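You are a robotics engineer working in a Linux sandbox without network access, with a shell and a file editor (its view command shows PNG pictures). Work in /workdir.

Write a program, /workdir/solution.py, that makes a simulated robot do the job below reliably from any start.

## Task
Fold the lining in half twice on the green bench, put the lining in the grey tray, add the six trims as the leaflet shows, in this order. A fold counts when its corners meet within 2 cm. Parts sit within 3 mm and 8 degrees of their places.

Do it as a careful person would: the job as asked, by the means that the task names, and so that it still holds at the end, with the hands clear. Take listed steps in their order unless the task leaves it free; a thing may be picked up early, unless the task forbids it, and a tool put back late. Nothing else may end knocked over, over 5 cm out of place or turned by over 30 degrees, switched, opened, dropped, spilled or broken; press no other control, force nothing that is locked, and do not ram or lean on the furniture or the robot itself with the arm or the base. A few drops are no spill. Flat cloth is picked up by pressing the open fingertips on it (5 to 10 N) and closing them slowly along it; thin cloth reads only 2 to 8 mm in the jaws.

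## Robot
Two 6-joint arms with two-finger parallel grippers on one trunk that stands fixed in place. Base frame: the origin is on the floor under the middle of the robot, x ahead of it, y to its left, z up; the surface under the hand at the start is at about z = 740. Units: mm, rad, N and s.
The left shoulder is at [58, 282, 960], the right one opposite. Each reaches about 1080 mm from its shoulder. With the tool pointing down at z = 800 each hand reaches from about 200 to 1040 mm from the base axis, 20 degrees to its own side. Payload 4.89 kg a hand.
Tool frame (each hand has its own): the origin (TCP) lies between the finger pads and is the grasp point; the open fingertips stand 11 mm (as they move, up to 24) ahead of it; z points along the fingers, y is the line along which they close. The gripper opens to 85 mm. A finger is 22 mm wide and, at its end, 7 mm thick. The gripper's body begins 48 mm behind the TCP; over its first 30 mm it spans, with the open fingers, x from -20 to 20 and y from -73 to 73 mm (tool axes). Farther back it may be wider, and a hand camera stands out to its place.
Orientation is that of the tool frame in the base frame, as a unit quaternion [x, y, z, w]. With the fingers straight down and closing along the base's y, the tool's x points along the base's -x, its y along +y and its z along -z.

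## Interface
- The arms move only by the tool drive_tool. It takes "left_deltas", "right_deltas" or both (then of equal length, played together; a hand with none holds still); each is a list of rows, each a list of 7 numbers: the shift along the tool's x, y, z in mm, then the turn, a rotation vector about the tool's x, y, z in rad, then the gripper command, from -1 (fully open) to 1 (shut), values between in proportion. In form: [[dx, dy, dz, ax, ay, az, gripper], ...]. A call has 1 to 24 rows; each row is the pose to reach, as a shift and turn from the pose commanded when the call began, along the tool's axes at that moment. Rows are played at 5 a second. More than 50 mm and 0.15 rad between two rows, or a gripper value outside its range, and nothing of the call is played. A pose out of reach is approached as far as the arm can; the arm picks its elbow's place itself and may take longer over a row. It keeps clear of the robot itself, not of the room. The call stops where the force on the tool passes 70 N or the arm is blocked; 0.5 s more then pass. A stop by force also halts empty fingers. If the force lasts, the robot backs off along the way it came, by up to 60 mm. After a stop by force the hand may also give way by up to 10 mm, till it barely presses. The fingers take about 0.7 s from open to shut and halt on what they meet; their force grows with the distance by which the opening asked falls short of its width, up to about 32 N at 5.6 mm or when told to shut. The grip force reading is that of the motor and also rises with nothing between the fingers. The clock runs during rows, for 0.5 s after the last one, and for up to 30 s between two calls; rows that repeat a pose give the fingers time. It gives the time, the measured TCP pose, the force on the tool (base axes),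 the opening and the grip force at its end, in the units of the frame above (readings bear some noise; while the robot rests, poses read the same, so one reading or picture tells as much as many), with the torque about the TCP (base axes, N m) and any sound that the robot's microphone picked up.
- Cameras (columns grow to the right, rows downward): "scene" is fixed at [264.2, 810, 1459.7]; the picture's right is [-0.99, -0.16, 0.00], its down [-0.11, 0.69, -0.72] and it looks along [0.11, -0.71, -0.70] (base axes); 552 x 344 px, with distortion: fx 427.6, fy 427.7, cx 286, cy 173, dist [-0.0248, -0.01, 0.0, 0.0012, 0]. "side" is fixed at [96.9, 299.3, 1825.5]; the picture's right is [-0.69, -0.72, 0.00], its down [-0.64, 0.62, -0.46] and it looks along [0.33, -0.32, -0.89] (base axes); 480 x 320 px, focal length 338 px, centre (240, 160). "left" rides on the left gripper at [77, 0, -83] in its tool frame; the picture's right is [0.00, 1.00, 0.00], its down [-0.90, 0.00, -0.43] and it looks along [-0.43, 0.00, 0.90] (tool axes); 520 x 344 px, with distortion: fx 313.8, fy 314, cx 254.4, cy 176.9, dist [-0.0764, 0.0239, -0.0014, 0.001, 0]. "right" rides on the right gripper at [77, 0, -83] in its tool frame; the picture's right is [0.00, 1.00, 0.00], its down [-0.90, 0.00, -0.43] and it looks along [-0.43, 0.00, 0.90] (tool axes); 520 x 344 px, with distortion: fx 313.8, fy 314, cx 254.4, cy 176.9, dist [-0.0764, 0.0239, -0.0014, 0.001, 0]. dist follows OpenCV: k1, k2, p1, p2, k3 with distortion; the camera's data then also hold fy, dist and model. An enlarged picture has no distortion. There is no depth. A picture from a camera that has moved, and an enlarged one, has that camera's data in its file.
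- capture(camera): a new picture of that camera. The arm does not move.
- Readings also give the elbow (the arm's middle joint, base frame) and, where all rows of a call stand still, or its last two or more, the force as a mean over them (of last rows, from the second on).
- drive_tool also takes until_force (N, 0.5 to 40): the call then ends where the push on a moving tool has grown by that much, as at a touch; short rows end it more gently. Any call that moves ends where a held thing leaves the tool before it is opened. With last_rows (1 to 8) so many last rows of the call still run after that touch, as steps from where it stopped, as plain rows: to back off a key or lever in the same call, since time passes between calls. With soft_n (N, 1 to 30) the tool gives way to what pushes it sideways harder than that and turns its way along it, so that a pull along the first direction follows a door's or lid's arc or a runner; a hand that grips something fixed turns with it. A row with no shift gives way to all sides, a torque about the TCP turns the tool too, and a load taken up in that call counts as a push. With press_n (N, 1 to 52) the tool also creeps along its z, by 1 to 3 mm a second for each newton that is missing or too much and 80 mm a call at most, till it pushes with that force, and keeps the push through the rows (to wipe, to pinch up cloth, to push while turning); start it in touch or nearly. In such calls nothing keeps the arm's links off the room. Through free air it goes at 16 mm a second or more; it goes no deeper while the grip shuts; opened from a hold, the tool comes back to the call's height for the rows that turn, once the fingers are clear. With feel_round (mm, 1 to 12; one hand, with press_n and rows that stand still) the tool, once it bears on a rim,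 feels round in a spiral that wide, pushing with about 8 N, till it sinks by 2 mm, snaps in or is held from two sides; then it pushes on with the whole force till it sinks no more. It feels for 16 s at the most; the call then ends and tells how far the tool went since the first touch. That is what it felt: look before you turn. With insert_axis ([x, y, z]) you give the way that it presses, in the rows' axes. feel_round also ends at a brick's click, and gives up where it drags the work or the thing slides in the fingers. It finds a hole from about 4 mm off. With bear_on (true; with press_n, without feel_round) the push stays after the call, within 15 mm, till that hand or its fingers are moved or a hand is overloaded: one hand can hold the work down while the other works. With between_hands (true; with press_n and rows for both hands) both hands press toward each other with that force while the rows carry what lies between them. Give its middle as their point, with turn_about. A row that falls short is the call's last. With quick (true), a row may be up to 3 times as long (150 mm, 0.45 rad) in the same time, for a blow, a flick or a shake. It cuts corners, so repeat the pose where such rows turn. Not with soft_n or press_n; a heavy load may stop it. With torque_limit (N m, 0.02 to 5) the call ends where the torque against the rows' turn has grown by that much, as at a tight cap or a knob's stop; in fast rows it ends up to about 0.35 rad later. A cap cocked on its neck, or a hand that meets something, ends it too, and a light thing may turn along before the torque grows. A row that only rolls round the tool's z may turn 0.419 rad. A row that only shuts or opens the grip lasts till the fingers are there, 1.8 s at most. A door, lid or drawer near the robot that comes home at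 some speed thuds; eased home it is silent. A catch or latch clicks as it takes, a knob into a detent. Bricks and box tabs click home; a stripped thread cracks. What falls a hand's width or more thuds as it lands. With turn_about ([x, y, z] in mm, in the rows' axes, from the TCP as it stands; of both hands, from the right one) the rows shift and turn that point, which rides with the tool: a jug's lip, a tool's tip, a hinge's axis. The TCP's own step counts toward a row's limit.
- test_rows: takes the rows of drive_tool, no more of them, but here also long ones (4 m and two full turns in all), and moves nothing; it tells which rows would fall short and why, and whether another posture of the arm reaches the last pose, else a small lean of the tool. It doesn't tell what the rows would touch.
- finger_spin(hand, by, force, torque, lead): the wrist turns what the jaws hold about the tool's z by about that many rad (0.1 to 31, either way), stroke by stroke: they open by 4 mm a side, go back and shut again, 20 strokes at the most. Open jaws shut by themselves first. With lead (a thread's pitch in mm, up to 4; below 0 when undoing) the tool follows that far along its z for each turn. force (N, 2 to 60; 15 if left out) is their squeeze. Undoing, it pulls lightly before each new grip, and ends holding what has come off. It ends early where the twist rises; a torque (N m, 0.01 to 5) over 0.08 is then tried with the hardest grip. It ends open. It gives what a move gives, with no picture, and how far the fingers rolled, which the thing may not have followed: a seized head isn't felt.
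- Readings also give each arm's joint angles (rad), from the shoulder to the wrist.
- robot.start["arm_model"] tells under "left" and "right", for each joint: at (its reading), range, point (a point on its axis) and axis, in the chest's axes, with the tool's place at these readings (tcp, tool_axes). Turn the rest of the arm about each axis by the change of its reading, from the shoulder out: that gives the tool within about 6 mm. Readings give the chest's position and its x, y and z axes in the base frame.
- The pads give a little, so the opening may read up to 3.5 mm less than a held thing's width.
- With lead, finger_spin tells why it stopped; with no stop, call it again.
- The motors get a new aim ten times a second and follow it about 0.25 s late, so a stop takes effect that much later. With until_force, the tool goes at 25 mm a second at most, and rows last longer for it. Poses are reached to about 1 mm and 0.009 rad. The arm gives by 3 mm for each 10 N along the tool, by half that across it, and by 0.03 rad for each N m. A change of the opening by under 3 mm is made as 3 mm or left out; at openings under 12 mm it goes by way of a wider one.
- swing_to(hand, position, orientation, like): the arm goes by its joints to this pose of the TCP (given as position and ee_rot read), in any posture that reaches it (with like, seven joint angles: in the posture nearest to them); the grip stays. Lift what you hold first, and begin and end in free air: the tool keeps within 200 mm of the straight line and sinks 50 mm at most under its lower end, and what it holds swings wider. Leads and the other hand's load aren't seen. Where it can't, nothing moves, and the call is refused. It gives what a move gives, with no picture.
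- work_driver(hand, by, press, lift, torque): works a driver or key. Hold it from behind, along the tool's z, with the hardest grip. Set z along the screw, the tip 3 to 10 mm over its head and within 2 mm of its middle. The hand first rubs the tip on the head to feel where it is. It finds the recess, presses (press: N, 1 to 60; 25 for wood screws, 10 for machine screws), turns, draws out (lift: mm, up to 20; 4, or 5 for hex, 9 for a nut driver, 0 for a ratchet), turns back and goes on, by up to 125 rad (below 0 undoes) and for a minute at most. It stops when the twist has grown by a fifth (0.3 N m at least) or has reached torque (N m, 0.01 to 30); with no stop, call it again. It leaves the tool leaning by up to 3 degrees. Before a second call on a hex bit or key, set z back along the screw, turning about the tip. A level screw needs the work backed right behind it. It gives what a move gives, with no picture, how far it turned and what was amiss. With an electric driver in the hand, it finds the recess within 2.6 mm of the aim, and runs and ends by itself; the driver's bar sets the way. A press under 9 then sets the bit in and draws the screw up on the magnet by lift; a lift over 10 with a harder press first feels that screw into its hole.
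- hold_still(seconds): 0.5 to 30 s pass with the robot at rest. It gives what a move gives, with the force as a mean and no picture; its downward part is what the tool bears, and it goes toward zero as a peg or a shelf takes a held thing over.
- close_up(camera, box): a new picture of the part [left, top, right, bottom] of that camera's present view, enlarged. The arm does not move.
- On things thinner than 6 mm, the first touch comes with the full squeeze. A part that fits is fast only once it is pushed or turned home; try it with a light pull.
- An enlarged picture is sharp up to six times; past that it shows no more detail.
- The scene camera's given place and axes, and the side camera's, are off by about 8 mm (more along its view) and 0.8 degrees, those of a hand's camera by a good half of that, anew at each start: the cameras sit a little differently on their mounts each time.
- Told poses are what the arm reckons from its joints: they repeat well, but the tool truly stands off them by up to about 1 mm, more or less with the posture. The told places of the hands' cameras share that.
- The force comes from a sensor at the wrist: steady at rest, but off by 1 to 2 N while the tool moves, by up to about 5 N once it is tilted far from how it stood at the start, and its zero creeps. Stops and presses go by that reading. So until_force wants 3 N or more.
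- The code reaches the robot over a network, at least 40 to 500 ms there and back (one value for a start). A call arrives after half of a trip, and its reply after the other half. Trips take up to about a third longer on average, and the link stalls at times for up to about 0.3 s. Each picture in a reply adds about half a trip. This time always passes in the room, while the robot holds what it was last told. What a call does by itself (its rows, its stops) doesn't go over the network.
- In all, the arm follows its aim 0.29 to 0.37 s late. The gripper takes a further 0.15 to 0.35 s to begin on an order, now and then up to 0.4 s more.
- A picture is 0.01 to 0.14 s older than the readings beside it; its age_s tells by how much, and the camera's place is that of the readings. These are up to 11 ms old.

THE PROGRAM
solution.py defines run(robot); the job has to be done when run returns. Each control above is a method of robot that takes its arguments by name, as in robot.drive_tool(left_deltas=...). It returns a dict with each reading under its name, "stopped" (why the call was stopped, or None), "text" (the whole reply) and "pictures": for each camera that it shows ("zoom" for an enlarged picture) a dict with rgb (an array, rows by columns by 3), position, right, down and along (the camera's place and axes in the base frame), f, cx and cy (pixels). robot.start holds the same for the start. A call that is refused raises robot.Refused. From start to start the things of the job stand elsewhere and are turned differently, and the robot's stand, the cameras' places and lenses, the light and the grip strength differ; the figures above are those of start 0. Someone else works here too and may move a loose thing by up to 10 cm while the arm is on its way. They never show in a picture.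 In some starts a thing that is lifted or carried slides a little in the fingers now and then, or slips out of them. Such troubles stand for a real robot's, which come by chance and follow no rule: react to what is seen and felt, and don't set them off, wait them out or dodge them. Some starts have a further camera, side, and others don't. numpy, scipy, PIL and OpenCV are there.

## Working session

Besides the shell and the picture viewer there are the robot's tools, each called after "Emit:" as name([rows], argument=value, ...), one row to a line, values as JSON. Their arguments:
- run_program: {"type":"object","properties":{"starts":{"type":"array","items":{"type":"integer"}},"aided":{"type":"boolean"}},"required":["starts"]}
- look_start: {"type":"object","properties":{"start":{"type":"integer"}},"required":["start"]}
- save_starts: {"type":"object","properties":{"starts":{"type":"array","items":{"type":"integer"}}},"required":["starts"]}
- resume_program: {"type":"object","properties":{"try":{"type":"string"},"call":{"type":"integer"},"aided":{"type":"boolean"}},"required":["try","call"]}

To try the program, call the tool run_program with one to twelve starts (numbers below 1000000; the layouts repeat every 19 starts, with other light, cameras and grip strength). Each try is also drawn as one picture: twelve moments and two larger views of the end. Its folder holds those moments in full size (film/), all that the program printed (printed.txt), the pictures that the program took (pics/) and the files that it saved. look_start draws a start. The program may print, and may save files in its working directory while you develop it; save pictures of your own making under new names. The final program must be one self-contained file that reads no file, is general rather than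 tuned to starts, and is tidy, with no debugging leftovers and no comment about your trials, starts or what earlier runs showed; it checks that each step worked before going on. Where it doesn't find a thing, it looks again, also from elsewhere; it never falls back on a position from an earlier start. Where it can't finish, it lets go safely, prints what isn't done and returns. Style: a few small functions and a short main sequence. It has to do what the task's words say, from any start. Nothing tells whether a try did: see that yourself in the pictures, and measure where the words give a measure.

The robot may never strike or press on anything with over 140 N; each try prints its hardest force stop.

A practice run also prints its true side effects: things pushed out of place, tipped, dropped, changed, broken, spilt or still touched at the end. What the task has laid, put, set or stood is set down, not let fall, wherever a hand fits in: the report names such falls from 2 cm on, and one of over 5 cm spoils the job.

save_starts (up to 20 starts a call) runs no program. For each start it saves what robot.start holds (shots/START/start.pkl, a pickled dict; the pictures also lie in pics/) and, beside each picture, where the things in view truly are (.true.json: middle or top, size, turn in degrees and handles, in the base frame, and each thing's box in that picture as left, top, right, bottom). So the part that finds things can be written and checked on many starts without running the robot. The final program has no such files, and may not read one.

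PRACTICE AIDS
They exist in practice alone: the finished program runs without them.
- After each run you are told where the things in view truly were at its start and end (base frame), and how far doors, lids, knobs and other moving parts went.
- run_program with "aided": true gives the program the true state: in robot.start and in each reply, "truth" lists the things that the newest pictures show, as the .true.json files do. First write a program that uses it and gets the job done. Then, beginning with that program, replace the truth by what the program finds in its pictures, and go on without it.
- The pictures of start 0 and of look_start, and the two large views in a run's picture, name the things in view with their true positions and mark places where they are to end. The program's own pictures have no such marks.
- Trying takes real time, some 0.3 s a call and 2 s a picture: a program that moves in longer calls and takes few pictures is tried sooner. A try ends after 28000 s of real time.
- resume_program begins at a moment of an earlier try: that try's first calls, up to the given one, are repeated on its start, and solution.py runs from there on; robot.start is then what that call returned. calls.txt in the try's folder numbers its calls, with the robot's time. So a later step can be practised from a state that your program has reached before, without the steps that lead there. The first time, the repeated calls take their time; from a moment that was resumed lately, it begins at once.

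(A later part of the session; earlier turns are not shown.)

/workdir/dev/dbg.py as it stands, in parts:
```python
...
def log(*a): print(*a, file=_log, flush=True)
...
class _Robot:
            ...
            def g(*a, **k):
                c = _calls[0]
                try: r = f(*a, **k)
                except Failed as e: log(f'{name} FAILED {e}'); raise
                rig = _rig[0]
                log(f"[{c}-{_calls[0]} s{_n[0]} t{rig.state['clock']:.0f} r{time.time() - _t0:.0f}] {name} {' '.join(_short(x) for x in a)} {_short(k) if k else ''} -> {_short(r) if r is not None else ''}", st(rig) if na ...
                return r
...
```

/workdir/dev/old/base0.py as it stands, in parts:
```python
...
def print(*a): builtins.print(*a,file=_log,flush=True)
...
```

```bash
cd /workdir; cat tmp/cl.py tmp/sl.py tmp/seq.py tmp/all.py tmp/load.py; ls runs | tail -5
```

```text
import re,glob,sys,numpy as np,ast
np.set_printoptions(precision=0,suppress=True,linewidth=200)
def arr(l,pre=''): return np.array(ast.literal_eval(re.search(pre+r'(\[\[.*?\]\])',l).group(1)),float)
def f2(v): return '('+','.join(str(int(round(x))) for x in v)+')'
for f in sorted(glob.glob(f'runs/{sys.argv[1]}_*/log.txt')):
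    L=open(f).read().split('\n')
    acts=''.join('o' if '] opening_pull' in l else 't' if '] towing_pull' in l else 'X' if 'its limit' in l else 'K' if '] open_tuck' in l and 'True' in l[-8:] else 'U' if '] unfold' in l else 'F' if '] first_fold' in l else 'r' if '] raise_end' in l else 'S' if '] second_fold' in l else 'T' if '] put_in_tray' in l else '!' if 'FAILED' in l else '' for l in L)
    var=[l for l in L if l.startswith('VARIANT')]
    print(f[14:-8],re.sub("[{}':]",'',var[0].split(' ',2)[2]) if var else '',acts,'t',re.findall(r' t(\d+) r',' '.join(L))[-1],end=' ')
    try:
        fl=[l for l in L if l.startswith('RESULT flat')][-1]; print(re.search(r'sides (\[.*?\])',fl).group(1).replace(' ',''),end=' ')
        s=[l for l in L if l.startswith('RESULT strip')][-1]; c=arr(s)
        k=np.argsort(-c[:,1])[:2]; r=np.argsort(c[:,1])[:2]
        pk=[l for l in L if l.startswith('RESULT packet')]
        if (c[k[0]]-c[k[1]])@[1,0,9]<0: k=k[::-1]
        cl=[l for l in L if 'NOTE corner' in l]; n=np.array([.84,-.05,.54]); e=np.array([.2,-.9,-.4]); dn=np.array([.51,.4,-.76])
        if cl:
            c2=arr(cl[-1],'TRUE ')
            if (c2[k[0]]-c2[k[1]])@n<0: k=k[::-1]
        if pk and arr(pk[-1])[k[0],2]>arr(pk[-1])[k[1],2]: k=k[::-1]
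        rr=[j for j in r if abs(j-k[0]) in (1,3)][0]; rb=[j for j in r if j!=rr][0]
        print('strip',re.search(r'strip (\w+\[.*?\])',s).group(1),'L',f2((c[k[0]]-c[k[1]])[:2]),'R',f2((c[rr]-c[rb])[:2]),end=' ')
        d=c2[k[0]]-c2[k[1]]; print('up',len(cl),f2([d@n,d@e,d@dn]),end=' ')
        h=[l for l in L if 'NOTE held' in l][-1]; hh=np.array([[float(x) for x in a.split(',')] for a in re.findall(r'array\(\[(.*?)\]\)',h)])
        cs=[l for l in L if 'NOTE held' in l]; hh=hh[np.argsort(hh[:,1])]; print('held',f2(hh[0]-hh[1]),end=' ')
        for tag in ('packet','tray'):
            p=arr([l for l in L if l.startswith('RESULT '+tag)][-1]); print('|',tag,*[f2((p[j]-p[rb])[:2]) for j in (rr,k[0],k[1])],'=',int(max(np.linalg.norm(a-b) for a in p for b in p)),end=' ')
    except Exception as ex: pass
    print(*[l[7:70] for l in L if l.startswith(('RESULT FAILED','RESULT CRASH'))])
import re,glob,sys,numpy as np,ast
for s in sys.argv[2].split(','):
    txt=open(f'runs/{sys.argv[1]}_start{s}/log.txt').read().replace('\n [',' [').split('\n'); print(s)
    prev=None; out=''
    for l in txt:
        if '] find_lining' in l and 'TRUE' in l:
            c=np.array(ast.literal_eval(re.search(r'TRUE (\[\[.*?\]\])',l).group(1)))
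            a=re.search(r'area ([\d.]+) c(\[.*?\]) size(\[.*?\]) fill ([\d.]+) rot (-?\d+)',l)
            print('  ',out,'->',re.search(r' (s\d+) ',l).group(1),a[1],re.sub(r'\.\d?','',a[2]+a[3]),'rot',a[5],'moved',[int(x) for x in np.linalg.norm(c-prev,axis=1)] if prev is not None else ''); prev=c; out=''
        elif '_pull ' in l and '->' in l:
            n=np.array(re.findall(r'-?\d+\.?\d*',l.split('->')[-1])[:4],float); out=f"{'tow' if 'towing' in l else 'opn'} {n.astype(int)} r{np.hypot(n[0]-60,n[1]+420):.0f}>{np.hypot(n[2]-60,n[3]+420):.0f} len {np.hypot(*(n[2:]-n[:2])):.0f}"
        elif 'NOTE leg' in l: out+=' F'+re.search(r'F\[ *[-0-9.]+ +[-0-9.]+ +([-0-9.]+)',l)[1]
        elif 'FAILED' in l: out+=' '+l[:40]
        elif '!call' in l: out+=' !'+l[12:110]
        elif 'RESULT flat' in l: break
import sys,glob,pickle,cv2,numpy as np,re
exec(open('/workdir/dev/p1_core.py').read()); exec(open('/workdir/dev/p2_clothsee.py').read())
# usage: seq.py run starts ncols : plan crops of each find_lining result
run=sys.argv[1]; n=int(sys.argv[3]); S=int(sys.argv[4]) if len(sys.argv)>4 else 220; rows=[]
for s in sys.argv[2].split(','):
    d=glob.glob(f'/workdir/runs/{run}_start{s}')[0]; ims=[]
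    for l in open(d+'/log.txt'):
        m=re.match(r'\[\d+-\d+ s(\d+).*find_lining.*c\[ *([-\d.]+) +([-\d.]+) *\] size',l)
        if m and len(ims)<n:
            k=pickle.load(open(glob.glob(f'{d}/s{int(m[1]):03d}_?.pkl')[0],'rb')); v=View(next(iter(k['r']['pictures'].values())),k['fix'])
            c=np.array([float(m[2]),float(m[3])]); im=v.plan(c-220,[440,440],742,440/S)[::-1,::-1,::-1].copy()[:S,:S]
            cv2.putText(im,f'{s} s{m[1]}',(2,12),0,.4,(255,255,255)); ims.append(im)
    rows.append(np.hstack(ims+[np.zeros((S,S,3),np.uint8)]*(n-len(ims))))
cv2.imwrite('/workdir/tmp/a.png',np.vstack(rows))
import cv2,glob,numpy as np,sys
# all.py 'glob' ncols [idx,...] : the pictures of one run
d=sorted(glob.glob('/workdir/runs/'+sys.argv[1]))[-1]; n=int(sys.argv[2]); f=sorted(glob.glob(d+'/s[0-9]*.png'))
if len(sys.argv)>3: f=[f[int(i)] for i in sys.argv[3].split(',') if int(i)<len(f)]
W=min(1400//n,520);H=W*344//520; ims=[]
for x in f:
    im=cv2.resize(cv2.imread(x),(W,H),interpolation=cv2.INTER_AREA); cv2.putText(im,x.split('/')[-1][:-4],(3,12),0,.4,(0,255,255)); ims.append(im)
while len(ims)%n: ims.append(np.zeros((H,W,3),np.uint8))
cv2.imwrite('/workdir/tmp/a.png',np.vstack([np.hstack(ims[i:i+n]) for i in range(0,len(ims),n)]))
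import glob,pickle,re,os,sys,json
for _f in sorted(glob.glob('/workdir/dev/p[0-9]_*.py')): exec(compile(open(_f).read(),_f,'exec'))
np.set_printoptions(precision=1, suppress=True, linewidth=200)
def views_of(d):
    d=glob.glob('/workdir/runs/'+d)[0]; fx=pickle.load(open(d+'/keep.pkl','rb'))['fix'] if os.path.exists(d+'/keep.pkl') else None; out=[]
    for f in sorted(glob.glob(d+'/s[0-9]*.pkl')):
        k=pickle.load(open(f,'rb')); v=View(next(iter(k['r']['pictures'].values())),fx[k['hand']] if fx else k['fix']); v.truth=k['r'].get('truth'); v.hand=k['hand']; v.r=k['r']; out.append(v)
    return out
064_start482
064_start483
064_start484
064_start485
064_start486
```

```bash
cd /workdir; for r in 057 061 064; do echo == $r; python3 tmp/cl.py $r | cut -c1-260; done; ls runs | cut -c1-3 | uniq -c | tail -16 | tr '\n' ' '
```

```text
== 057
381 999 ooooootFUoooooootoootttFrSTX!! t 755 [310,313,258,261] FAILED a hand met something l[462.9  82.5 773.3] F[-0.8  0.1  2
384 25 ooooooKooootFrST t 430 [299,306,316,316] 
385 999 oooooootX!tX!tX!FrSUooooooooooootFrST t 871 [283,241,263,313] 
386 999 oooooootX!tX!tX!tX!FUoooooooooooooooooooo! t 702 [309,312,314,312] FAILED the lining could not be spread flat l[ 450.8  379.4 1080
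387 999 ooooototFrST t 363 [307,313,316,315] 
391 25 ooooootFrST t 395 [313,311,313,314] 
392 999 ooooottooFrST t 408 [313,309,314,312] 
394 999 ooooooX!ooototFrSTX!!UoooooooooooX!ttFrST t 912 [304,178,314,316] FAILED a hand met something l[418.2 136.1 773.4] F[-0.7  0.1  2
395 999 ooooooFrST t 364 [306,304,313,315] 
396 25 ooooooototoootoooFUoooooooKoooooX!Koooooo! t 820 [302,304,313,315] FAILED the lining could not be spread flat l[ 449.7  379.5 1080
397 25 ooooooKooo!!!!!!X!!X!!X!!!!oX!!X!!!UoX!oooX!ooooKoooooKoooX!oK! t 1276 FAILED the lining could not be spread flat l[ 449.2  380.3 1079 FAILED the lining could not be spread flat l[ 449.1  380.3 1079
398 999 oooooottFrST t 372 [272,304,272,278] 
== 061
456 sF 2.5, sop 0, over 4, sweep ((20, 10), (55, 7)) ooooX!oX!tX!tX!tX!tX!tX!tX!tX!tX!tX!tX!tX!tX!tt t 526 CRASH        ~~~~~~~~~~^^^^^^^^^^^^
457 sF 7, sop 0, over 4, sweep ((20, 10), (55, 7)) ooooX!oX!tX!tX!tX!ttFrS t 545 [249,292,277,275] CRASH    packet = find_lining(rig, middle); park(rig, 'right');
458 sF 2.5, sop 20, over 4, sweep ((20, 10), (55, 7)) oX!oX!oX!oX!oX!ooooFrS t 520 [309,303,189,303] CRASH    packet = find_lining(rig, middle); park(rig, 'right');
459 sF 4, sop 0, over 4, sweep ((20, 13), (55, 10)) oooX!oX!oX!KoX!oX!Kooo t 526 CRASH        ~~~~~~~~~~^^^^^^^^^^^^
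460 sF 7, sop 20, over 4, sweep ((20, 10), (55, 7)) oX!oX!oooX!oX!X!!toX!oX!tX!tX!X!!! t 480 [300,244,309,309] FAILED a hand met something l[ 508.8 -260.3  765. ] F[ 0.7 -0.3
461 sF 4, sop 0, over 4, sweep ((20, 10), (55, 7)) ooooooX!toX!oX!ttFrS t 522 [315,309,285,240] CRASH  line 1496, in run
462 sF 2.5, sop 20, over 4, sweep ((20, 13), (55, 10)) ooX!oooootX!tX!tX!tX!tX!tX!tX!tX!F t 668 [309,309,316,312] CRASH , line 1493, in run
463 sF 4, sop 20, over 4, sweep ((20, 10), (55, 7)) oooX!oooX!tX!tX!tX!tX!tX!tX!tX!tX!tX! t 543 CRASH        ~~~~~~~~~~^^^^^^^^^^^^
464 sF 7, sop 0, over 4, sweep ((20, 13), (55, 10)) oX!oooX!oX!oX!oX!ttX!tX!tX!tX!FrS t 582 [256,290,313,311] CRASH  line 1496, in run
465 sF 2.5, sop 0, over 4, sweep ((20, 13), (55, 10)) oX!oX!oooX!oX!X!!KoX!oX! t 521 CRASH        ~~~~~~~~~~^^^^^^^^^^^^
466 sF 7, sop 20, over 4, sweep ((20, 13), (55, 10)) ooooX!oX!tX!tX!tX!tX!tX!tX!tFrS t 582 [240,247,314,311] CRASH  line 1496, in run
467 sF 4, sop 20, over 4, sweep ((20, 13), (55, 10)) oX!oX!oX!oX!oX!oooX!oX!X!!X!!X!!X!!X!!X!!K t 555 CRASH        ~~~~~~~~~~^^^^^^^^^^^^
== 064
475 veer 0, azimuth -100, over 6 ooooooootoottFrST t 448 [308,289,312,315] strip True[161. 321.] L (3,4) R (4,3) up 1 (2,-1,-2) held (-2,-11,-9) | packet (2,6) (9,-34) (11,-36) = 43 | tray (2,2) (1,-38) (3,-37) = 40 
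476 veer 0, azimuth -75, over 6 oooooooFr!! t 320 [286,288,317,315] strip True[163. 319.] L (6,4) R (4,0) up 1 (2,-5,-1) FAILED a hand met something l[441.7 -84.  799.9] F[-3.6  3.9  1
477 veer 0, azimuth -75, over 6 oooootoootFrST t 430 [301,312,315,314] strip True[161.6 325.1] L (4,8) R (8,8) up 1 (3,-9,-3) held (1,-7,-10) | packet (4,10) (6,-15) (11,2) = 25 | tray (6,4) (-10,-24) (-19,4) = 32 
478 veer 40, azimuth -100, over 6 oooootooott!!tooFrST t 550 [309,310,314,316] strip True[161.9 322.9] L (-15,6) R (-5,7) up 1 (1,-6,-5) held (0,-6,4) | packet (-4,4) (11,4) (9,0) = 15 | tray (-3,2) (12,3) (11,1) = 15 
479 veer 0, azimuth -100, over 6 ooooootttX!tFrST t 436 [258,246,305,310] strip True[162.2 319.1] L (3,4) R (3,0) up 1 (8,-5,-2) held (3,-4,-6) | packet (3,1) (1,-17) (7,-5) = 18 | tray (3,0) (-6,-9) (1,3) = 13 
480 veer 40, azimuth -100, over 6 oooooootFrST t 384 [310,313,292,315] strip True[162.8 320.9] L (10,-3) R (3,-8) up 1 (0,3,2) held (-1,-14,3) | packet (3,-5) (9,-3) (11,1) = 11 | tray (3,-2) (10,-2) (13,1) = 13 
481 veer 0, azimuth -75, over 6 oooootttFr!! t 342 [309,311,311,312] strip True[162. 317.] L (5,0) R (5,-3) up 1 (13,-2,-3) FAILED a hand met something l[ 478.5 -127.8  804.1] F[1.8 0.7 0
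482 veer 0, azimuth -100, over 6 oooX!otoottttttFrST t 530 [312,314,315,309] strip True[161.5 321.4] L (5,4) R (3,5) up 1 (1,-6,-3) held (3,-4,-6) | packet (3,5) (-6,-12) (4,-1) = 19 | tray (3,3) (-6,-8) (2,9) = 18 
483 veer 40, azimuth -75, over 6 ooooootoottttF t 375 [280,305,307,284] strip False[175. 320.] L (39,-8) R (2,-6) up 0 (1,-6,-3) 
484 veer 40, azimuth -75, over 6 oooooootFrS!! t 385 [310,308,312,316] strip True[166.9 317. ] L (40,39) R (9,6) up 3 (-14,-13,-14) held (-3,-11,12) | packet (6,16) (4,-8) (-4,33) = 49 FAILED the lining is not in the fingers l[358.7 286.1 779.4] F[
485 veer 40, azimuth -75, over 6 ooooKooootFrST t 386 [290,198,295,289] strip True[163.4 321.9] L (8,-4) R (7,-9) up 1 (2,5,1) held (0,-8,5) | packet (6,-5) (5,-9) (8,-10) = 14 | tray (4,-3) (7,-5) (8,-6) = 12 
486 veer 40, azimuth -100, over 6 ooooX!!oo!!!!!!!!!!!!X!!!!!!o t 639 CRASH ~~~~~~^^^^^^^^^^^^
      1 049      12 050      12 051      12 052      11 053      12 054      12 055       1 056      12 057      12 058      12 059      12 060      12 061       4 062       4 063      12 064 
```

```bash
cd /workdir; cat dev/e53.py; cat runs/063_start*/log.txt | cut -c1-220 | head -50; grep -h "NOTE pressed" runs/05[3-7]_*/log.txt runs/064_*/log.txt | sed -E 's/.* (r\[[^]]*\]) F(\[[^]]*\]).*/\1 \2/' | python3 -c "
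import sys,re,numpy as np
R=[]
for l in sys.stdin:
    n=[float(x) for x in re.findall(r'-?\d+\.?\d*',l)]
    if n[2]<800: R.append((round(np.hypot(n[0]-60,n[1]+420)),n[5]))
print(sorted(R))"
```

```text
def run(robot):
    v = variant([dict(c=c, F=F) for c in ((317, -346), (361, -203)) for F in (7, 4)], 'e53')
    rig = Rig(robot); park(rig, *HANDS)
    lining = find_lining(rig, np.array([407., -355.]))
    corner = min(lining.corners(), key=lambda c: np.linalg.norm(c.place - v['c']))
    xy = corner.place + 28 * unit(sum(corner.edges)); out = unit(xy - SHOULDER['right']); log(xy, np.linalg.norm(xy - SHOULDER['right']))
    side = at(leftward(out), 0); y0 = heading(out)
    for name, axis, lean, opening, yaw in [('none', side, 0, 0, 0), ('in', side, 20, 0, 0), ('in', side, 35, 0, 0), ('tan+', at(out, 0), 25, 0, 0), ('tan-', at(out, 0), -25, 0, 0),
                                    ('none', side, 0, 20, 0), ('in', side, 10, 20, 0), ('in', side, 20, 20, 0), ('in', side, 20, 0, 90), ('in', side, 20, 20, 90), ('none', side, 0, 0, 0)]:
        axes = turn(axis, lean) @ tool(y0 + yaw)
        try:
            rig.opening['right'] = opening
            pose = off_body('right', at(xy, BENCH), axes)[1]
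            if not rig.reaches('right', [by_tips(at(xy, BENCH + 20), pose)]): log('unreach', name, lean); continue
            rig.move({'right': [by_tips(at(xy, BENCH + h), pose) for h in (120, 40)]}); rig.wait(); zero = rig.force('right')
            rig.go('right', *by_tips(at(xy, BENCH + 10), pose), step=10)
            F = []
            try:
                rig.drive({'right': [[0] * 6 + [opening]] * 12}, press_n=v['F']); F.append(rig.force('right')[2] - zero[2])
                for _ in range(6):
                    rig.drive({'right': [[0] * 6 + [opening]]}); F.append(rig.force('right')[2] - zero[2])
            except Failed: F.append(99)
            log('TEST', name, lean, 'op', opening, 'yaw', yaw, 'true lean', round(np.degrees(np.arccos(-pose[2, 2]))), np.array(F), 'z', rig.tips('right')[2].round(1))
            rig.shift(['right'], 100 * Z)
        except Failed as e: log('FAILED', name, lean, e); rig.shift(['right'], 100 * Z)
VARIANT 1 {'c': (317, -346), 'F': 4}
[ 341.8 -365.6] 287.0046112931934
TEST none 0 op 0 yaw 0 true lean 1 [4.  3.8 3.3 3.8 3.7 3.5 3.6] z 742.5
TEST in 20 op 0 yaw 0 true lean 20 [6.9 6.3 6.6 6.4 6.4 6.5 6.1] z 745.6
TEST in 35 op 0 yaw 0 true lean 35 [3.6 3.6 3.8 3.8 3.8 3.7 3.6] z 748.2
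TEST tan+ 25 op 0 yaw 0 true lean 25 [4.8 5.  4.6 4.5 4.8 4.7 4.7] z 744.0
TEST tan- -25 op 0 yaw 0 true lean 25 [3.  3.4 3.6 3.6 3.5 3.3 3.4] z 744.1
TEST none 0 op 20 yaw 0 true lean 1 [2.9 2.7 3.1 3.2 3.  2.9 2.8] z 744.8
TEST in 10 op 20 yaw 0 true lean 10 [3.  2.8 2.8 3.  2.9 2.9 3. ] z 745.6
TEST in 20 op 20 yaw 0 true lean 20 [3.2 3.3 3.2 3.3 3.2 3.  3.1] z 747.5
TEST in 20 op 0 yaw 90 true lean 20 [3.8 3.5 3.9 3.9 3.8 3.6 3.7] z 743.9
TEST in 20 op 20 yaw 90 true lean 20 [3.4 4.  3.6 3.7 3.6 3.5 3.5] z 747.7
TEST none 0 op 0 yaw 0 true lean 1 [2.9 3.1 3.1 3.2 3.2 3.1 3.2] z 743.0
VARIANT 0 {'c': (317, -346), 'F': 7}
[ 339.5 -362.6] 285.331462023514
TEST none 0 op 0 yaw 0 true lean 2 [16.1  4.5  2.6  8.2 10.5  2.8  4.3] z 742.6
TEST in 20 op 0 yaw 0 true lean 20 [6.8 6.4 6.4 7.2 7.6 7.  7.5] z 745.6
TEST in 35 op 0 yaw 0 true lean 35 [6.2 6.  6.2 6.1 6.3 6.  5.9] z 748.6
TEST tan+ 25 op 0 yaw 0 true lean 25 [7.2 6.6 6.6 6.4 6.6 6.4 6.4] z 744.0
TEST tan- -25 op 0 yaw 0 true lean 25 [5.7 8.8 5.4 6.6 7.5 7.4 6.5] z 744.1
TEST none 0 op 20 yaw 0 true lean 2 [ 8.9 15.5  5.   4.3 12.5 10.7  5.9] z 743.1
TEST in 10 op 20 yaw 0 true lean 10 [7.2 7.2 7.6 7.4 7.2 7.2 7.4] z 744.7
TEST in 20 op 20 yaw 0 true lean 20 [6.4 6.2 6.3 6.3 6.3 6.3 6.3] z 746.6
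TEST in 20 op 0 yaw 90 true lean 20 [6.2 6.3 6.3 6.6 6.4 6.1 6.4] z 743.9
TEST in 20 op 20 yaw 90 true lean 20 [6.3 6.3 6.1 6.1 6.3 6.2 6.1] z 747.2
TEST none 0 op 0 yaw 0 true lean 2 [10.5  3.7  5.8  8.5  3.6  8.2  7.4] z 742.7
VARIANT 2 {'c': (361, -203), 'F': 7}
[ 385.5 -225.6] 379.1073185588596
    !call 15 drive_tool [] stopped=stopped in row 1 (right hand): the force on the tool passed its limit at 70 []
TEST none 0 op 0 yaw 0 true lean 0 [ 0.4  1.2  0.8 40.5 19.5 99. ] z 741.9
TEST in 20 op 0 yaw 0 true lean 20 [9.1 9.1 9.1 9.1 9.  9.2 9. ] z 744.1
TEST in 35 op 0 yaw 0 true lean 35 [9.5 9.8 9.4 9.7 9.5 9.3 9.8] z 747.2
TEST tan+ 25 op 0 yaw 0 true lean 25 [-2.5  0.8  0.4 14.9  1.3  0.7  1.3] z 743.6
TEST tan- -25 op 0 yaw 0 true lean 25 [ 2.6  3.5 14.2  1.4  7.6 15.7  1.8] z 743.2
TEST none 0 op 20 yaw 0 true lean 0 [ 0.7 -2.5  8.2 19.5 34.  31.  12.9] z 741.8
TEST in 10 op 20 yaw 0 true lean 10 [10.1 14.6 49.4 61.6 41.3 12.4 52.2] z 742.9
TEST in 20 op 20 yaw 0 true lean 20 [9.6 8.7 8.8 9.  8.7 8.8 8.8] z 745.1
TEST in 20 op 0 yaw 90 true lean 20 [5.9 5.6 5.7 5.7 5.7 5.7 5.6] z 742.5
TEST in 20 op 20 yaw 90 true lean 20 [4.5 4.4 4.2 4.2 4.6 4.4 4.3] z 742.8
TEST none 0 op 0 yaw 0 true lean 0 [ 0.4 16.6  0.8  1.4  0.1  0.8 -6.7] z 741.6
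VARIANT 3 {'c': (361, -203), 'F': 4}
[ 382.  -229.9] 373.92930293809366
TEST none 0 op 0 yaw 0 true lean 0 [  0.2   0.1   1.2   2.5 -17.8  57.8  -0.3] z 741.5
TEST in 20 op 0 yaw 0 true lean 20 [-0.1 -0.1 -0.2 -0.2  0.   0.1 -0.3] z 745.4
TEST in 35 op 0 yaw 0 true lean 35 [3.1 2.6 2.8 2.7 2.5 2.5 2.7] z 747.0
TEST tan+ 25 op 0 yaw 0 true lean 25 [-0.1  0.7 -1.   1.   9.   9.9 12.6] z 742.5
TEST tan- -25 op 0 yaw 0 true lean 25 [-0.1  0.1  0.  -0.1  0.4  0.   0.1] z 747.0
    !call 73 drive_tool [] stopped=stopped in row 1 (right hand): the force on the tool passed its limit at 70 []
TEST none 0 op 20 yaw 0 true lean 0 [ 1.   0.1 -0.9 99. ] z 741.7
TEST in 10 op 20 yaw 0 true lean 10 [-0.1  6.3  7.8  6.6  5.4  5.7  5.5] z 742.8
[(199, -0.3), (199, 0.2), (201, 40.4), (205, 7.1), (210, 0.5), (210, 1.4), (210, 2.7), (215, 0.3), (217, 0.5), (217, 14.7), (218, 28.6), (221, 2.9), (222, 4.9), (223, 8.5), (227, -0.2), (227, 2.0), (227, 10.5), (229, 1.6), (230, 0.7), (230, 9.3), (231, 1.7), (231, 29.5), (233, 0.9), (233, 1.0), (233, 1.9), (235, 0.1), (244, 1.8), (245, 39.4), (245, 53.5), (252, 36.8), (252, 48.6), (252, 50.0), (253, 0.6), (253, 1.5), (253, 17.9), (253, 21.8), (254, 0.4), (254, 2.5), (268, 0.2), (268, 1.8), (268, 4.5), (269, 7.0), (276, 32.7), (277, 0.6), (277, 1.3), (285, 21.2), (297, -1.6), (297, 3.4), (298, 0.8), (310, 1.6), (319, 51.2), (327, 7.1), (330, 3.7), (335, 2.0), (336, 7.0), (349, -11.3), (360, 6.9), (367, 10.0), (369, 3.8), (373, 7.0), (377, 1.5), (384, 7.6), (385, 1.9), (389, 1.3), (397, 9.9), (406, 38.9), (407, 9.0), (410, 7.3), (415, 6.4), (418, 42.7), (423, 35.2), (425, 0.6), (425, 6.6), (426, 2.8), (426, 24.9), (443, 0.9), (447, 1.6), (453, 6.2), (457, 21.9), (471, 10.4), (476, 8.0), (477, 11.1), (481, 6.1), (481, 7.4), (486, 8.9), (487, 8.4), (488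, 9.5), (490, 8.1), (493, 6.9), (496, 8.5), (500, 11.5), (501, 7.3), (505, 6.4), (508, 3.9), (508, 6.0), (509, 7.1), (509, 8.9), (515, 7.3), (522, 7.4), (524, 9.4), (525, 7.1), (528, 7.1), (530, 9.8), (536, 8.9), (539, 7.0), (540, 7.1), (540, 9.4), (542, 6.7), (544, 7.4), (545, 9.3), (547, 7.1), (548, 8.3), (548, 9.0), (549, 6.5), (549, 6.5), (553, 7.4), (556, 6.3), (557, 7.0), (558, 8.2), (562, 9.1), (563, 8.5), (566, 6.6), (579, 7.9), (699, 6.7)]
```

```bash
cd /workdir; python3 tmp/seq.py 057 381,384,387,391,392,395,398 8 175
```

```text
(no output)
```

View /workdir/tmp/a.png

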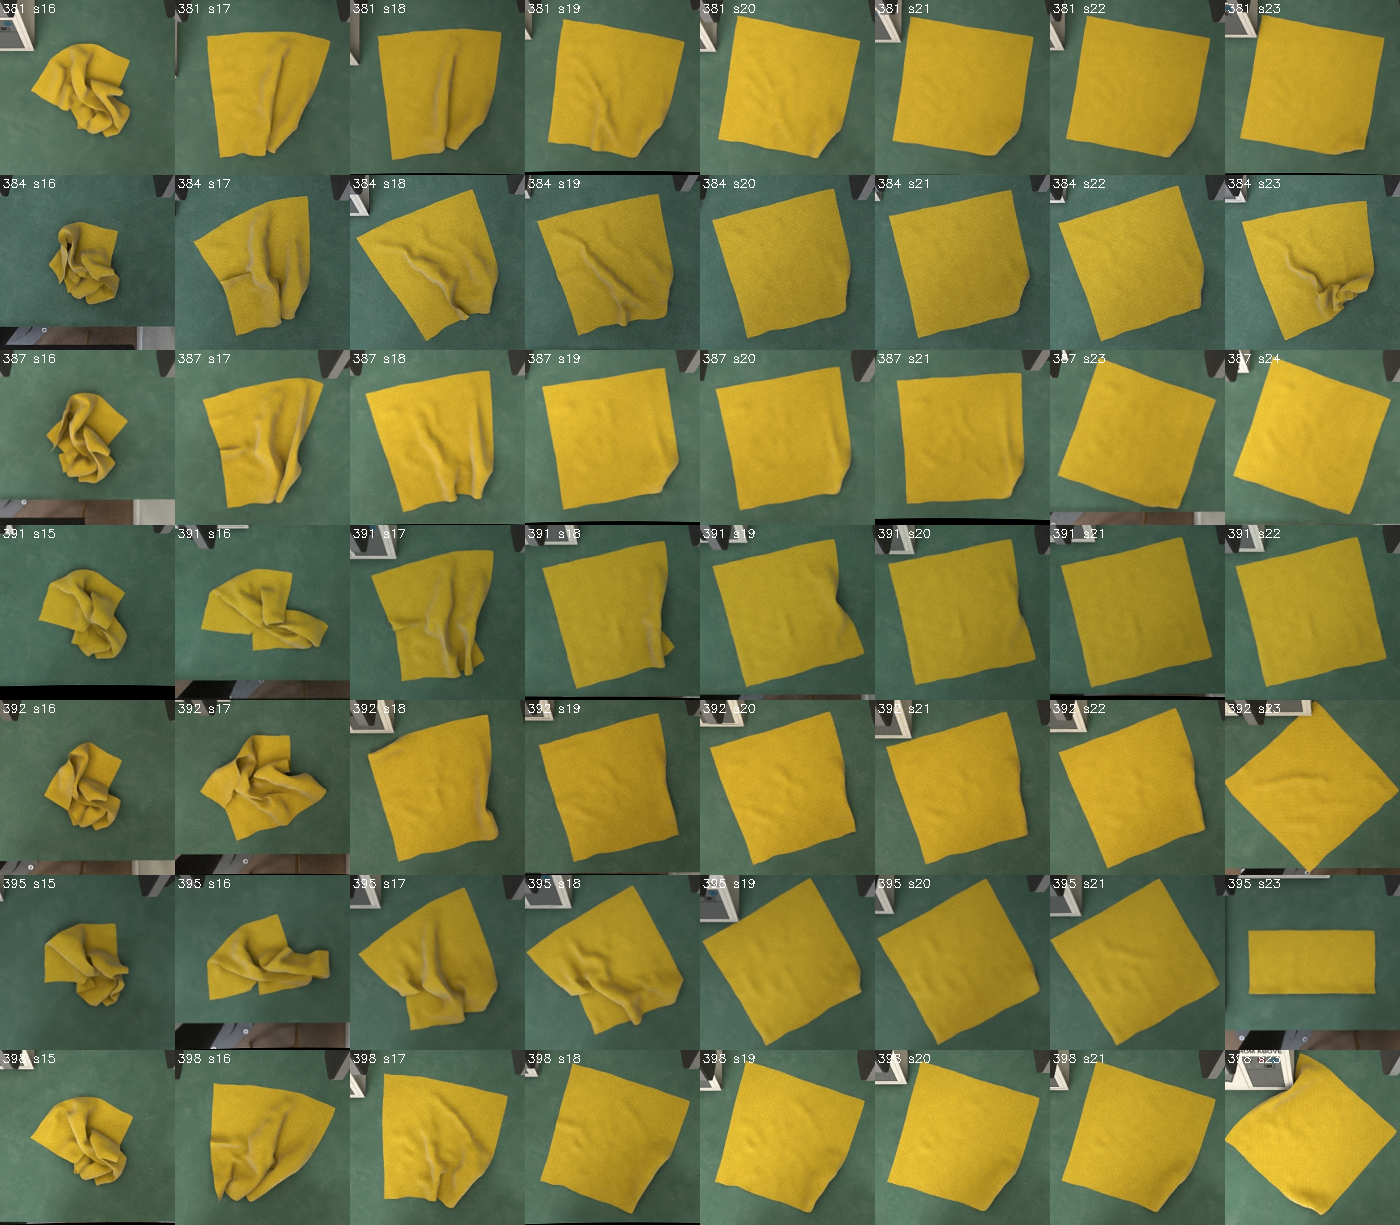

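```bash
cd /workdir; cat > tmp/ff.py <<'E'
import re,glob,sys,numpy as np,ast
np.set_printoptions(precision=0,suppress=True,linewidth=200)
def arr(l,pre=''): return np.array(ast.literal_eval(re.search(pre+r'(\[\[.*?\]\])',l).group(1)),float)
for run in sys.argv[1:]:
  for f in sorted(glob.glob(f'runs/{run}_*/log.txt')):
    L=open(f).read().split('\n'); c=None
    for i,l in enumerate(L):
        if '] find_lining' in l and 'TRUE' in l: c=arr(l,'TRUE '); s=re.search(r' (s\d+) ',l)[1]
        if '] first_fold' in l:
            try:
                j=max(k for k in range(i) if '] pinch' in L[k]); pr=[x for x in L[j-4:j] if 'NOTE pressed' in x]
                pts=[np.array([float(x) for x in m.split()]) for m in re.findall(r"\(\[([-\d. ]+)\] \)",L[j])]
                nxt=next(x for x in L[i:] if '] find_lining' in x); e=arr(nxt,'TRUE '); out=''
                for p in pts:
                    k=min(range(4),key=lambda k:np.linalg.norm((c[k]+c[k-1])[:2]/2-p)); a,b=(k,k-1) if c[k,0]>c[k-1,0] else (k-1,k)
                    da,db=[np.sqrt(np.linalg.norm(c[q,:2]-p)**2-13**2) for q in (a,b)]
                    out+=f' r{np.hypot(p[0]-60,abs(420*(1 if p is pts[0] else -1)-p[1])):.0f} far{da:.0f} near{db:.0f} -> {(e[a]-e[b])[:2]} |'
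                F=re.findall(r'F\[ *[-0-9.]+ +[-0-9.]+ +([-0-9.]+) *\] g([\d.]+)',pr[-1])
                print(f[5:-8].replace('_start',':'),s,out,len(pr),' '.join(f'{a}/{b}' for a,b in F),re.search(r'size(\[.*?\]) fill ([\d.]+)',nxt).groups())
            except Exception as ex: print(f,'?',ex)
E
python3 tmp/ff.py 055 057 061 064
```

```text
055:380 s30  r622 far151 near100 -> [ 2. -2.] | r496 far156 near157 -> [ 3. -5.] | 1 6.9/2.3 8.5/2.3 ('[162.5 320.1]', '0.975')
055:382 s23  r698 far160 near158 -> [6. 6.] | r443 far155 near152 -> [6. 2.] | 1 9.6/2.0 0.9/2.0 ('[162.3 320.9]', '0.979')
055:383 s29  r842 far158 near160 -> [4. 3.] | r385 far156 near128 -> [6. 2.] | 1 7.4/2.1 1.9/2.1 ('[162. 322.]', '0.984')
055:384 s29  r746 far160 near155 -> [5. 7.] | r547 far158 near157 -> [1. 2.] | 1 5.5/2.0 7.1/2.0 ('[160.8 321.7]', '0.984')
055:388 s26  r834 far158 near159 -> [4. 7.] | r541 far155 near150 -> [7. 1.] | 1 6.1/2.0 6.7/2.0 ('[160.5 322.3]', '0.989')
055:389 s23  r671 far131 near152 -> [ 6. -2.] | r427 far155 near154 -> [ 2. -6.] | 1 6.6/2.1 2.8/2.1 ('[162.  318.2]', '0.984')
055:390 s25  r821 far150 near158 -> [3. 3.] | r405 far155 near154 -> [3. 3.] | 1 6.2/2.0 38.9/2.0 ('[162.1 318.7]', '0.977')
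055:392 s21  r746 far29 near140 -> [39. -9.] | r490 far155 near155 -> [  0. -10.] | 1 5.4/2.1 8.1/2.1 ('[175.  323.2]', '0.918')
055:393 s23  r843 far154 near160 -> [  6. -10.] | r310 far159 near143 -> [ 2. -9.] | 1 3.9/2.0 1.6/2.0 ('[161. 325.]', '0.976')
055:395 s21  r800 far159 near157 -> [5. 4.] | r509 far154 near156 -> [5. 2.] | 1 7.4/2.1 7.1/2.1 ('[162. 322.]', '0.983')
055:397 s25  r798 far137 near107 -> [2. 6.] | r426 far156 near159 -> [3. 3.] | 1 5.6/2.0 24.9/2.0 ('[162.1 320.8]', '0.982')
057:381 s23  r838 far160 near156 -> [2. 4.] | r448 far158 near109 -> [6. 1.] | 1 7.9/1.9 1.6/1.9 ('[161.1 319.5]', '0.990')
057:381 s43  r668 far159 near154 -> [ 5. -4.] | r522 far109 near154 -> [-6. -2.] | 1 6.2/1.9 7.4/1.9 ('[163. 318.]', '0.977')
057:384 s28  r803 far163 near155 -> [4. 5.] | r360 far154 near145 -> [8. 2.] | 1 6.2/2.0 6.9/2.0 ('[161.7 320.5]', '0.983')
057:385 s25  r728 far162 near155 -> [5. 4.] | r318 far159 near133 -> [7. 2.] | 1 6.1/2.0 51.2/2.0 ('[161.  320.6]', '0.976')
057:385 s48  r686 far134 near148 -> [ 36. -16.] | r477 far113 near154 -> [-9.  2.] | 1 6.3/2.0 11.1/2.0 ('[174.8 325.1]', '0.919')
057:386 s27  r856 far161 near154 -> [2. 3.] | r370 far159 near150 -> [ 4. -1.] | 1 9.2/1.9 3.8/1.9 ('[161.3 319.4]', '0.978')
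057:387 s25  r832 far161 near156 -> [4. 4.] | r347 far156 near151 -> [ 2. -1.] | 1 3.6/2.0 -11.3/2.0 ('[161.4 319.6]', '0.978')
057:391 s22  r709 far161 near153 -> [6. 3.] | r417 far159 near154 -> [1. 2.] | 1 6.1/1.9 42.7/1.9 ('[161.1 317. ]', '0.983')
057:392 s25  r704 far161 near154 -> [6. 5.] | r505 far159 near154 -> [5. 4.] | 1 6./2.1 6.4/2.1 ('[162. 322.]', '0.988')
057:394 s27  r827 far162 near153 -> [5. 5.] | r390 far159 near155 -> [5. 2.] | 1 6.1/2.1 1.3/2.1 ('[161.4 320.7]', '0.982')
057:394 s57  r625 far161 near156 -> [ 3. -3.] | r543 far26 near154 -> [-1.  2.] | 1 6.6/2.1 7.4/2.1 ('[161.  319.8]', '0.945')
057:395 s21  r811 far162 near152 -> [7. 8.] | r548 far156 near151 -> [8. 2.] | 1 6.9/2.1 6.5/2.1 ('[161.4 319.2]', '0.989')
057:396 s32  r821 far156 near160 -> [5. 1.] | r377 far163 near141 -> [36.  0.] | 1 6.4/2.0 1.5/2.0 ('[176. 316.]', '0.936')
057:398 s24  r687 far158 near146 -> [ 3. -1.] | r565 far129 near148 -> [ 6. -5.] | 1 8.1/2.0 6.6/2.0 ('[163.4 319.1]', '0.975')
061:457 s31  r669 far154 near140 -> [4. 1.] | r553 far122 near152 -> [ 5. -1.] | 1 8.2/2.0 6.9/2.0 ('[164.7 317. ]', '0.953')
061:458 s30  r777 far48 near139 -> [ 36. -10.] | r478 far158 near151 -> [  5. -11.] | 1 7.8/2.0 14.2/2.0 ('[174.8 321. ]', '0.917')
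061:461 s34  r617 far157 near153 -> [ 2. 13.] | r542 far93 near146 -> [38. 12.] | 1 6.7/2.0 5.1/2.0 ('[174.9 325.7]', '0.918')
runs/061_start462/log.txt ? 
061:464 s35  r860 far160 near153 -> [6. 4.] | r570 far151 near104 -> [2. 1.] | 1 7.9/6.4 6.6/2.0 ('[161.7 320.3]', '0.988')
061:466 s32  r842 far160 near155 -> [6. 5.] | r479 far151 near98 -> [4. 3.] | 1 7.3/1.9 3.4/1.9 ('[160.  320.8]', '0.979')
064:475 s33  r839 far162 near151 -> [3. 4.] | r456 far157 near150 -> [4. 3.] | 1 6.3/2.0 21.9/2.0 ('[161. 321.]', '0.989')
064:476 s27  r784 far160 near158 -> [6. 4.] | r558 far152 near134 -> [4. 0.] | 1 7.4/2.0 8.2/2.0 ('[163. 319.]', '0.982')
064:477 s32  r640 far160 near155 -> [4. 8.] | r508 far147 near155 -> [8. 8.] | 1 6.1/2.0 3.9/2.0 ('[161.6 325.1]', '0.972')
064:478 s37  r766 far158 near152 -> [15. -6.] | r556 far162 near155 -> [ 5. -7.] | 1 7.1/2.0 6.3/2.0 ('[161.9 322.9]', '0.977')
064:479 s31  r844 far153 near153 -> [3. 4.] | r538 far155 near109 -> [3. 0.] | 1 7.8/2.0 7./2.0 ('[162.2 319.1]', '0.977')
064:480 s29  r671 far162 near152 -> [10. -3.] | r528 far163 near152 -> [ 3. -8.] | 1 6.9/1.9 7.1/1.9 ('[162.8 320.9]', '0.974')
064:481 s29  r848 far158 near155 -> [5. 0.] | r425 far156 near153 -> [ 5. -3.] | 1 7.1/2.0 0.6/2.0 ('[162. 317.]', '0.982')
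064:482 s34  r851 far162 near154 -> [5. 4.] | r423 far156 near156 -> [3. 5.] | 1 5.5/2.0 35.2/2.0 ('[161.5 321.4]', '0.979')
064:483 s35  r687 far162 near146 -> [39. -8.] | r557 far121 near158 -> [ 2. -6.] | 1 8.3/2.1 7./2.1 ('[175. 320.]', '0.918')
064:484 s29  r670 far162 near151 -> [40. 39.] | r508 far160 near151 -> [9. 6.] | 1 6.4/2.1 6./2.1 ('[166.9 317. ]', '0.930')
064:485 s30  r666 far156 near44 -> [ 8. -4.] | r524 far138 near150 -> [ 7. -9.] | 1 6.9/2.5 7.1/2.5 ('[163.4 321.9]', '0.959')
```

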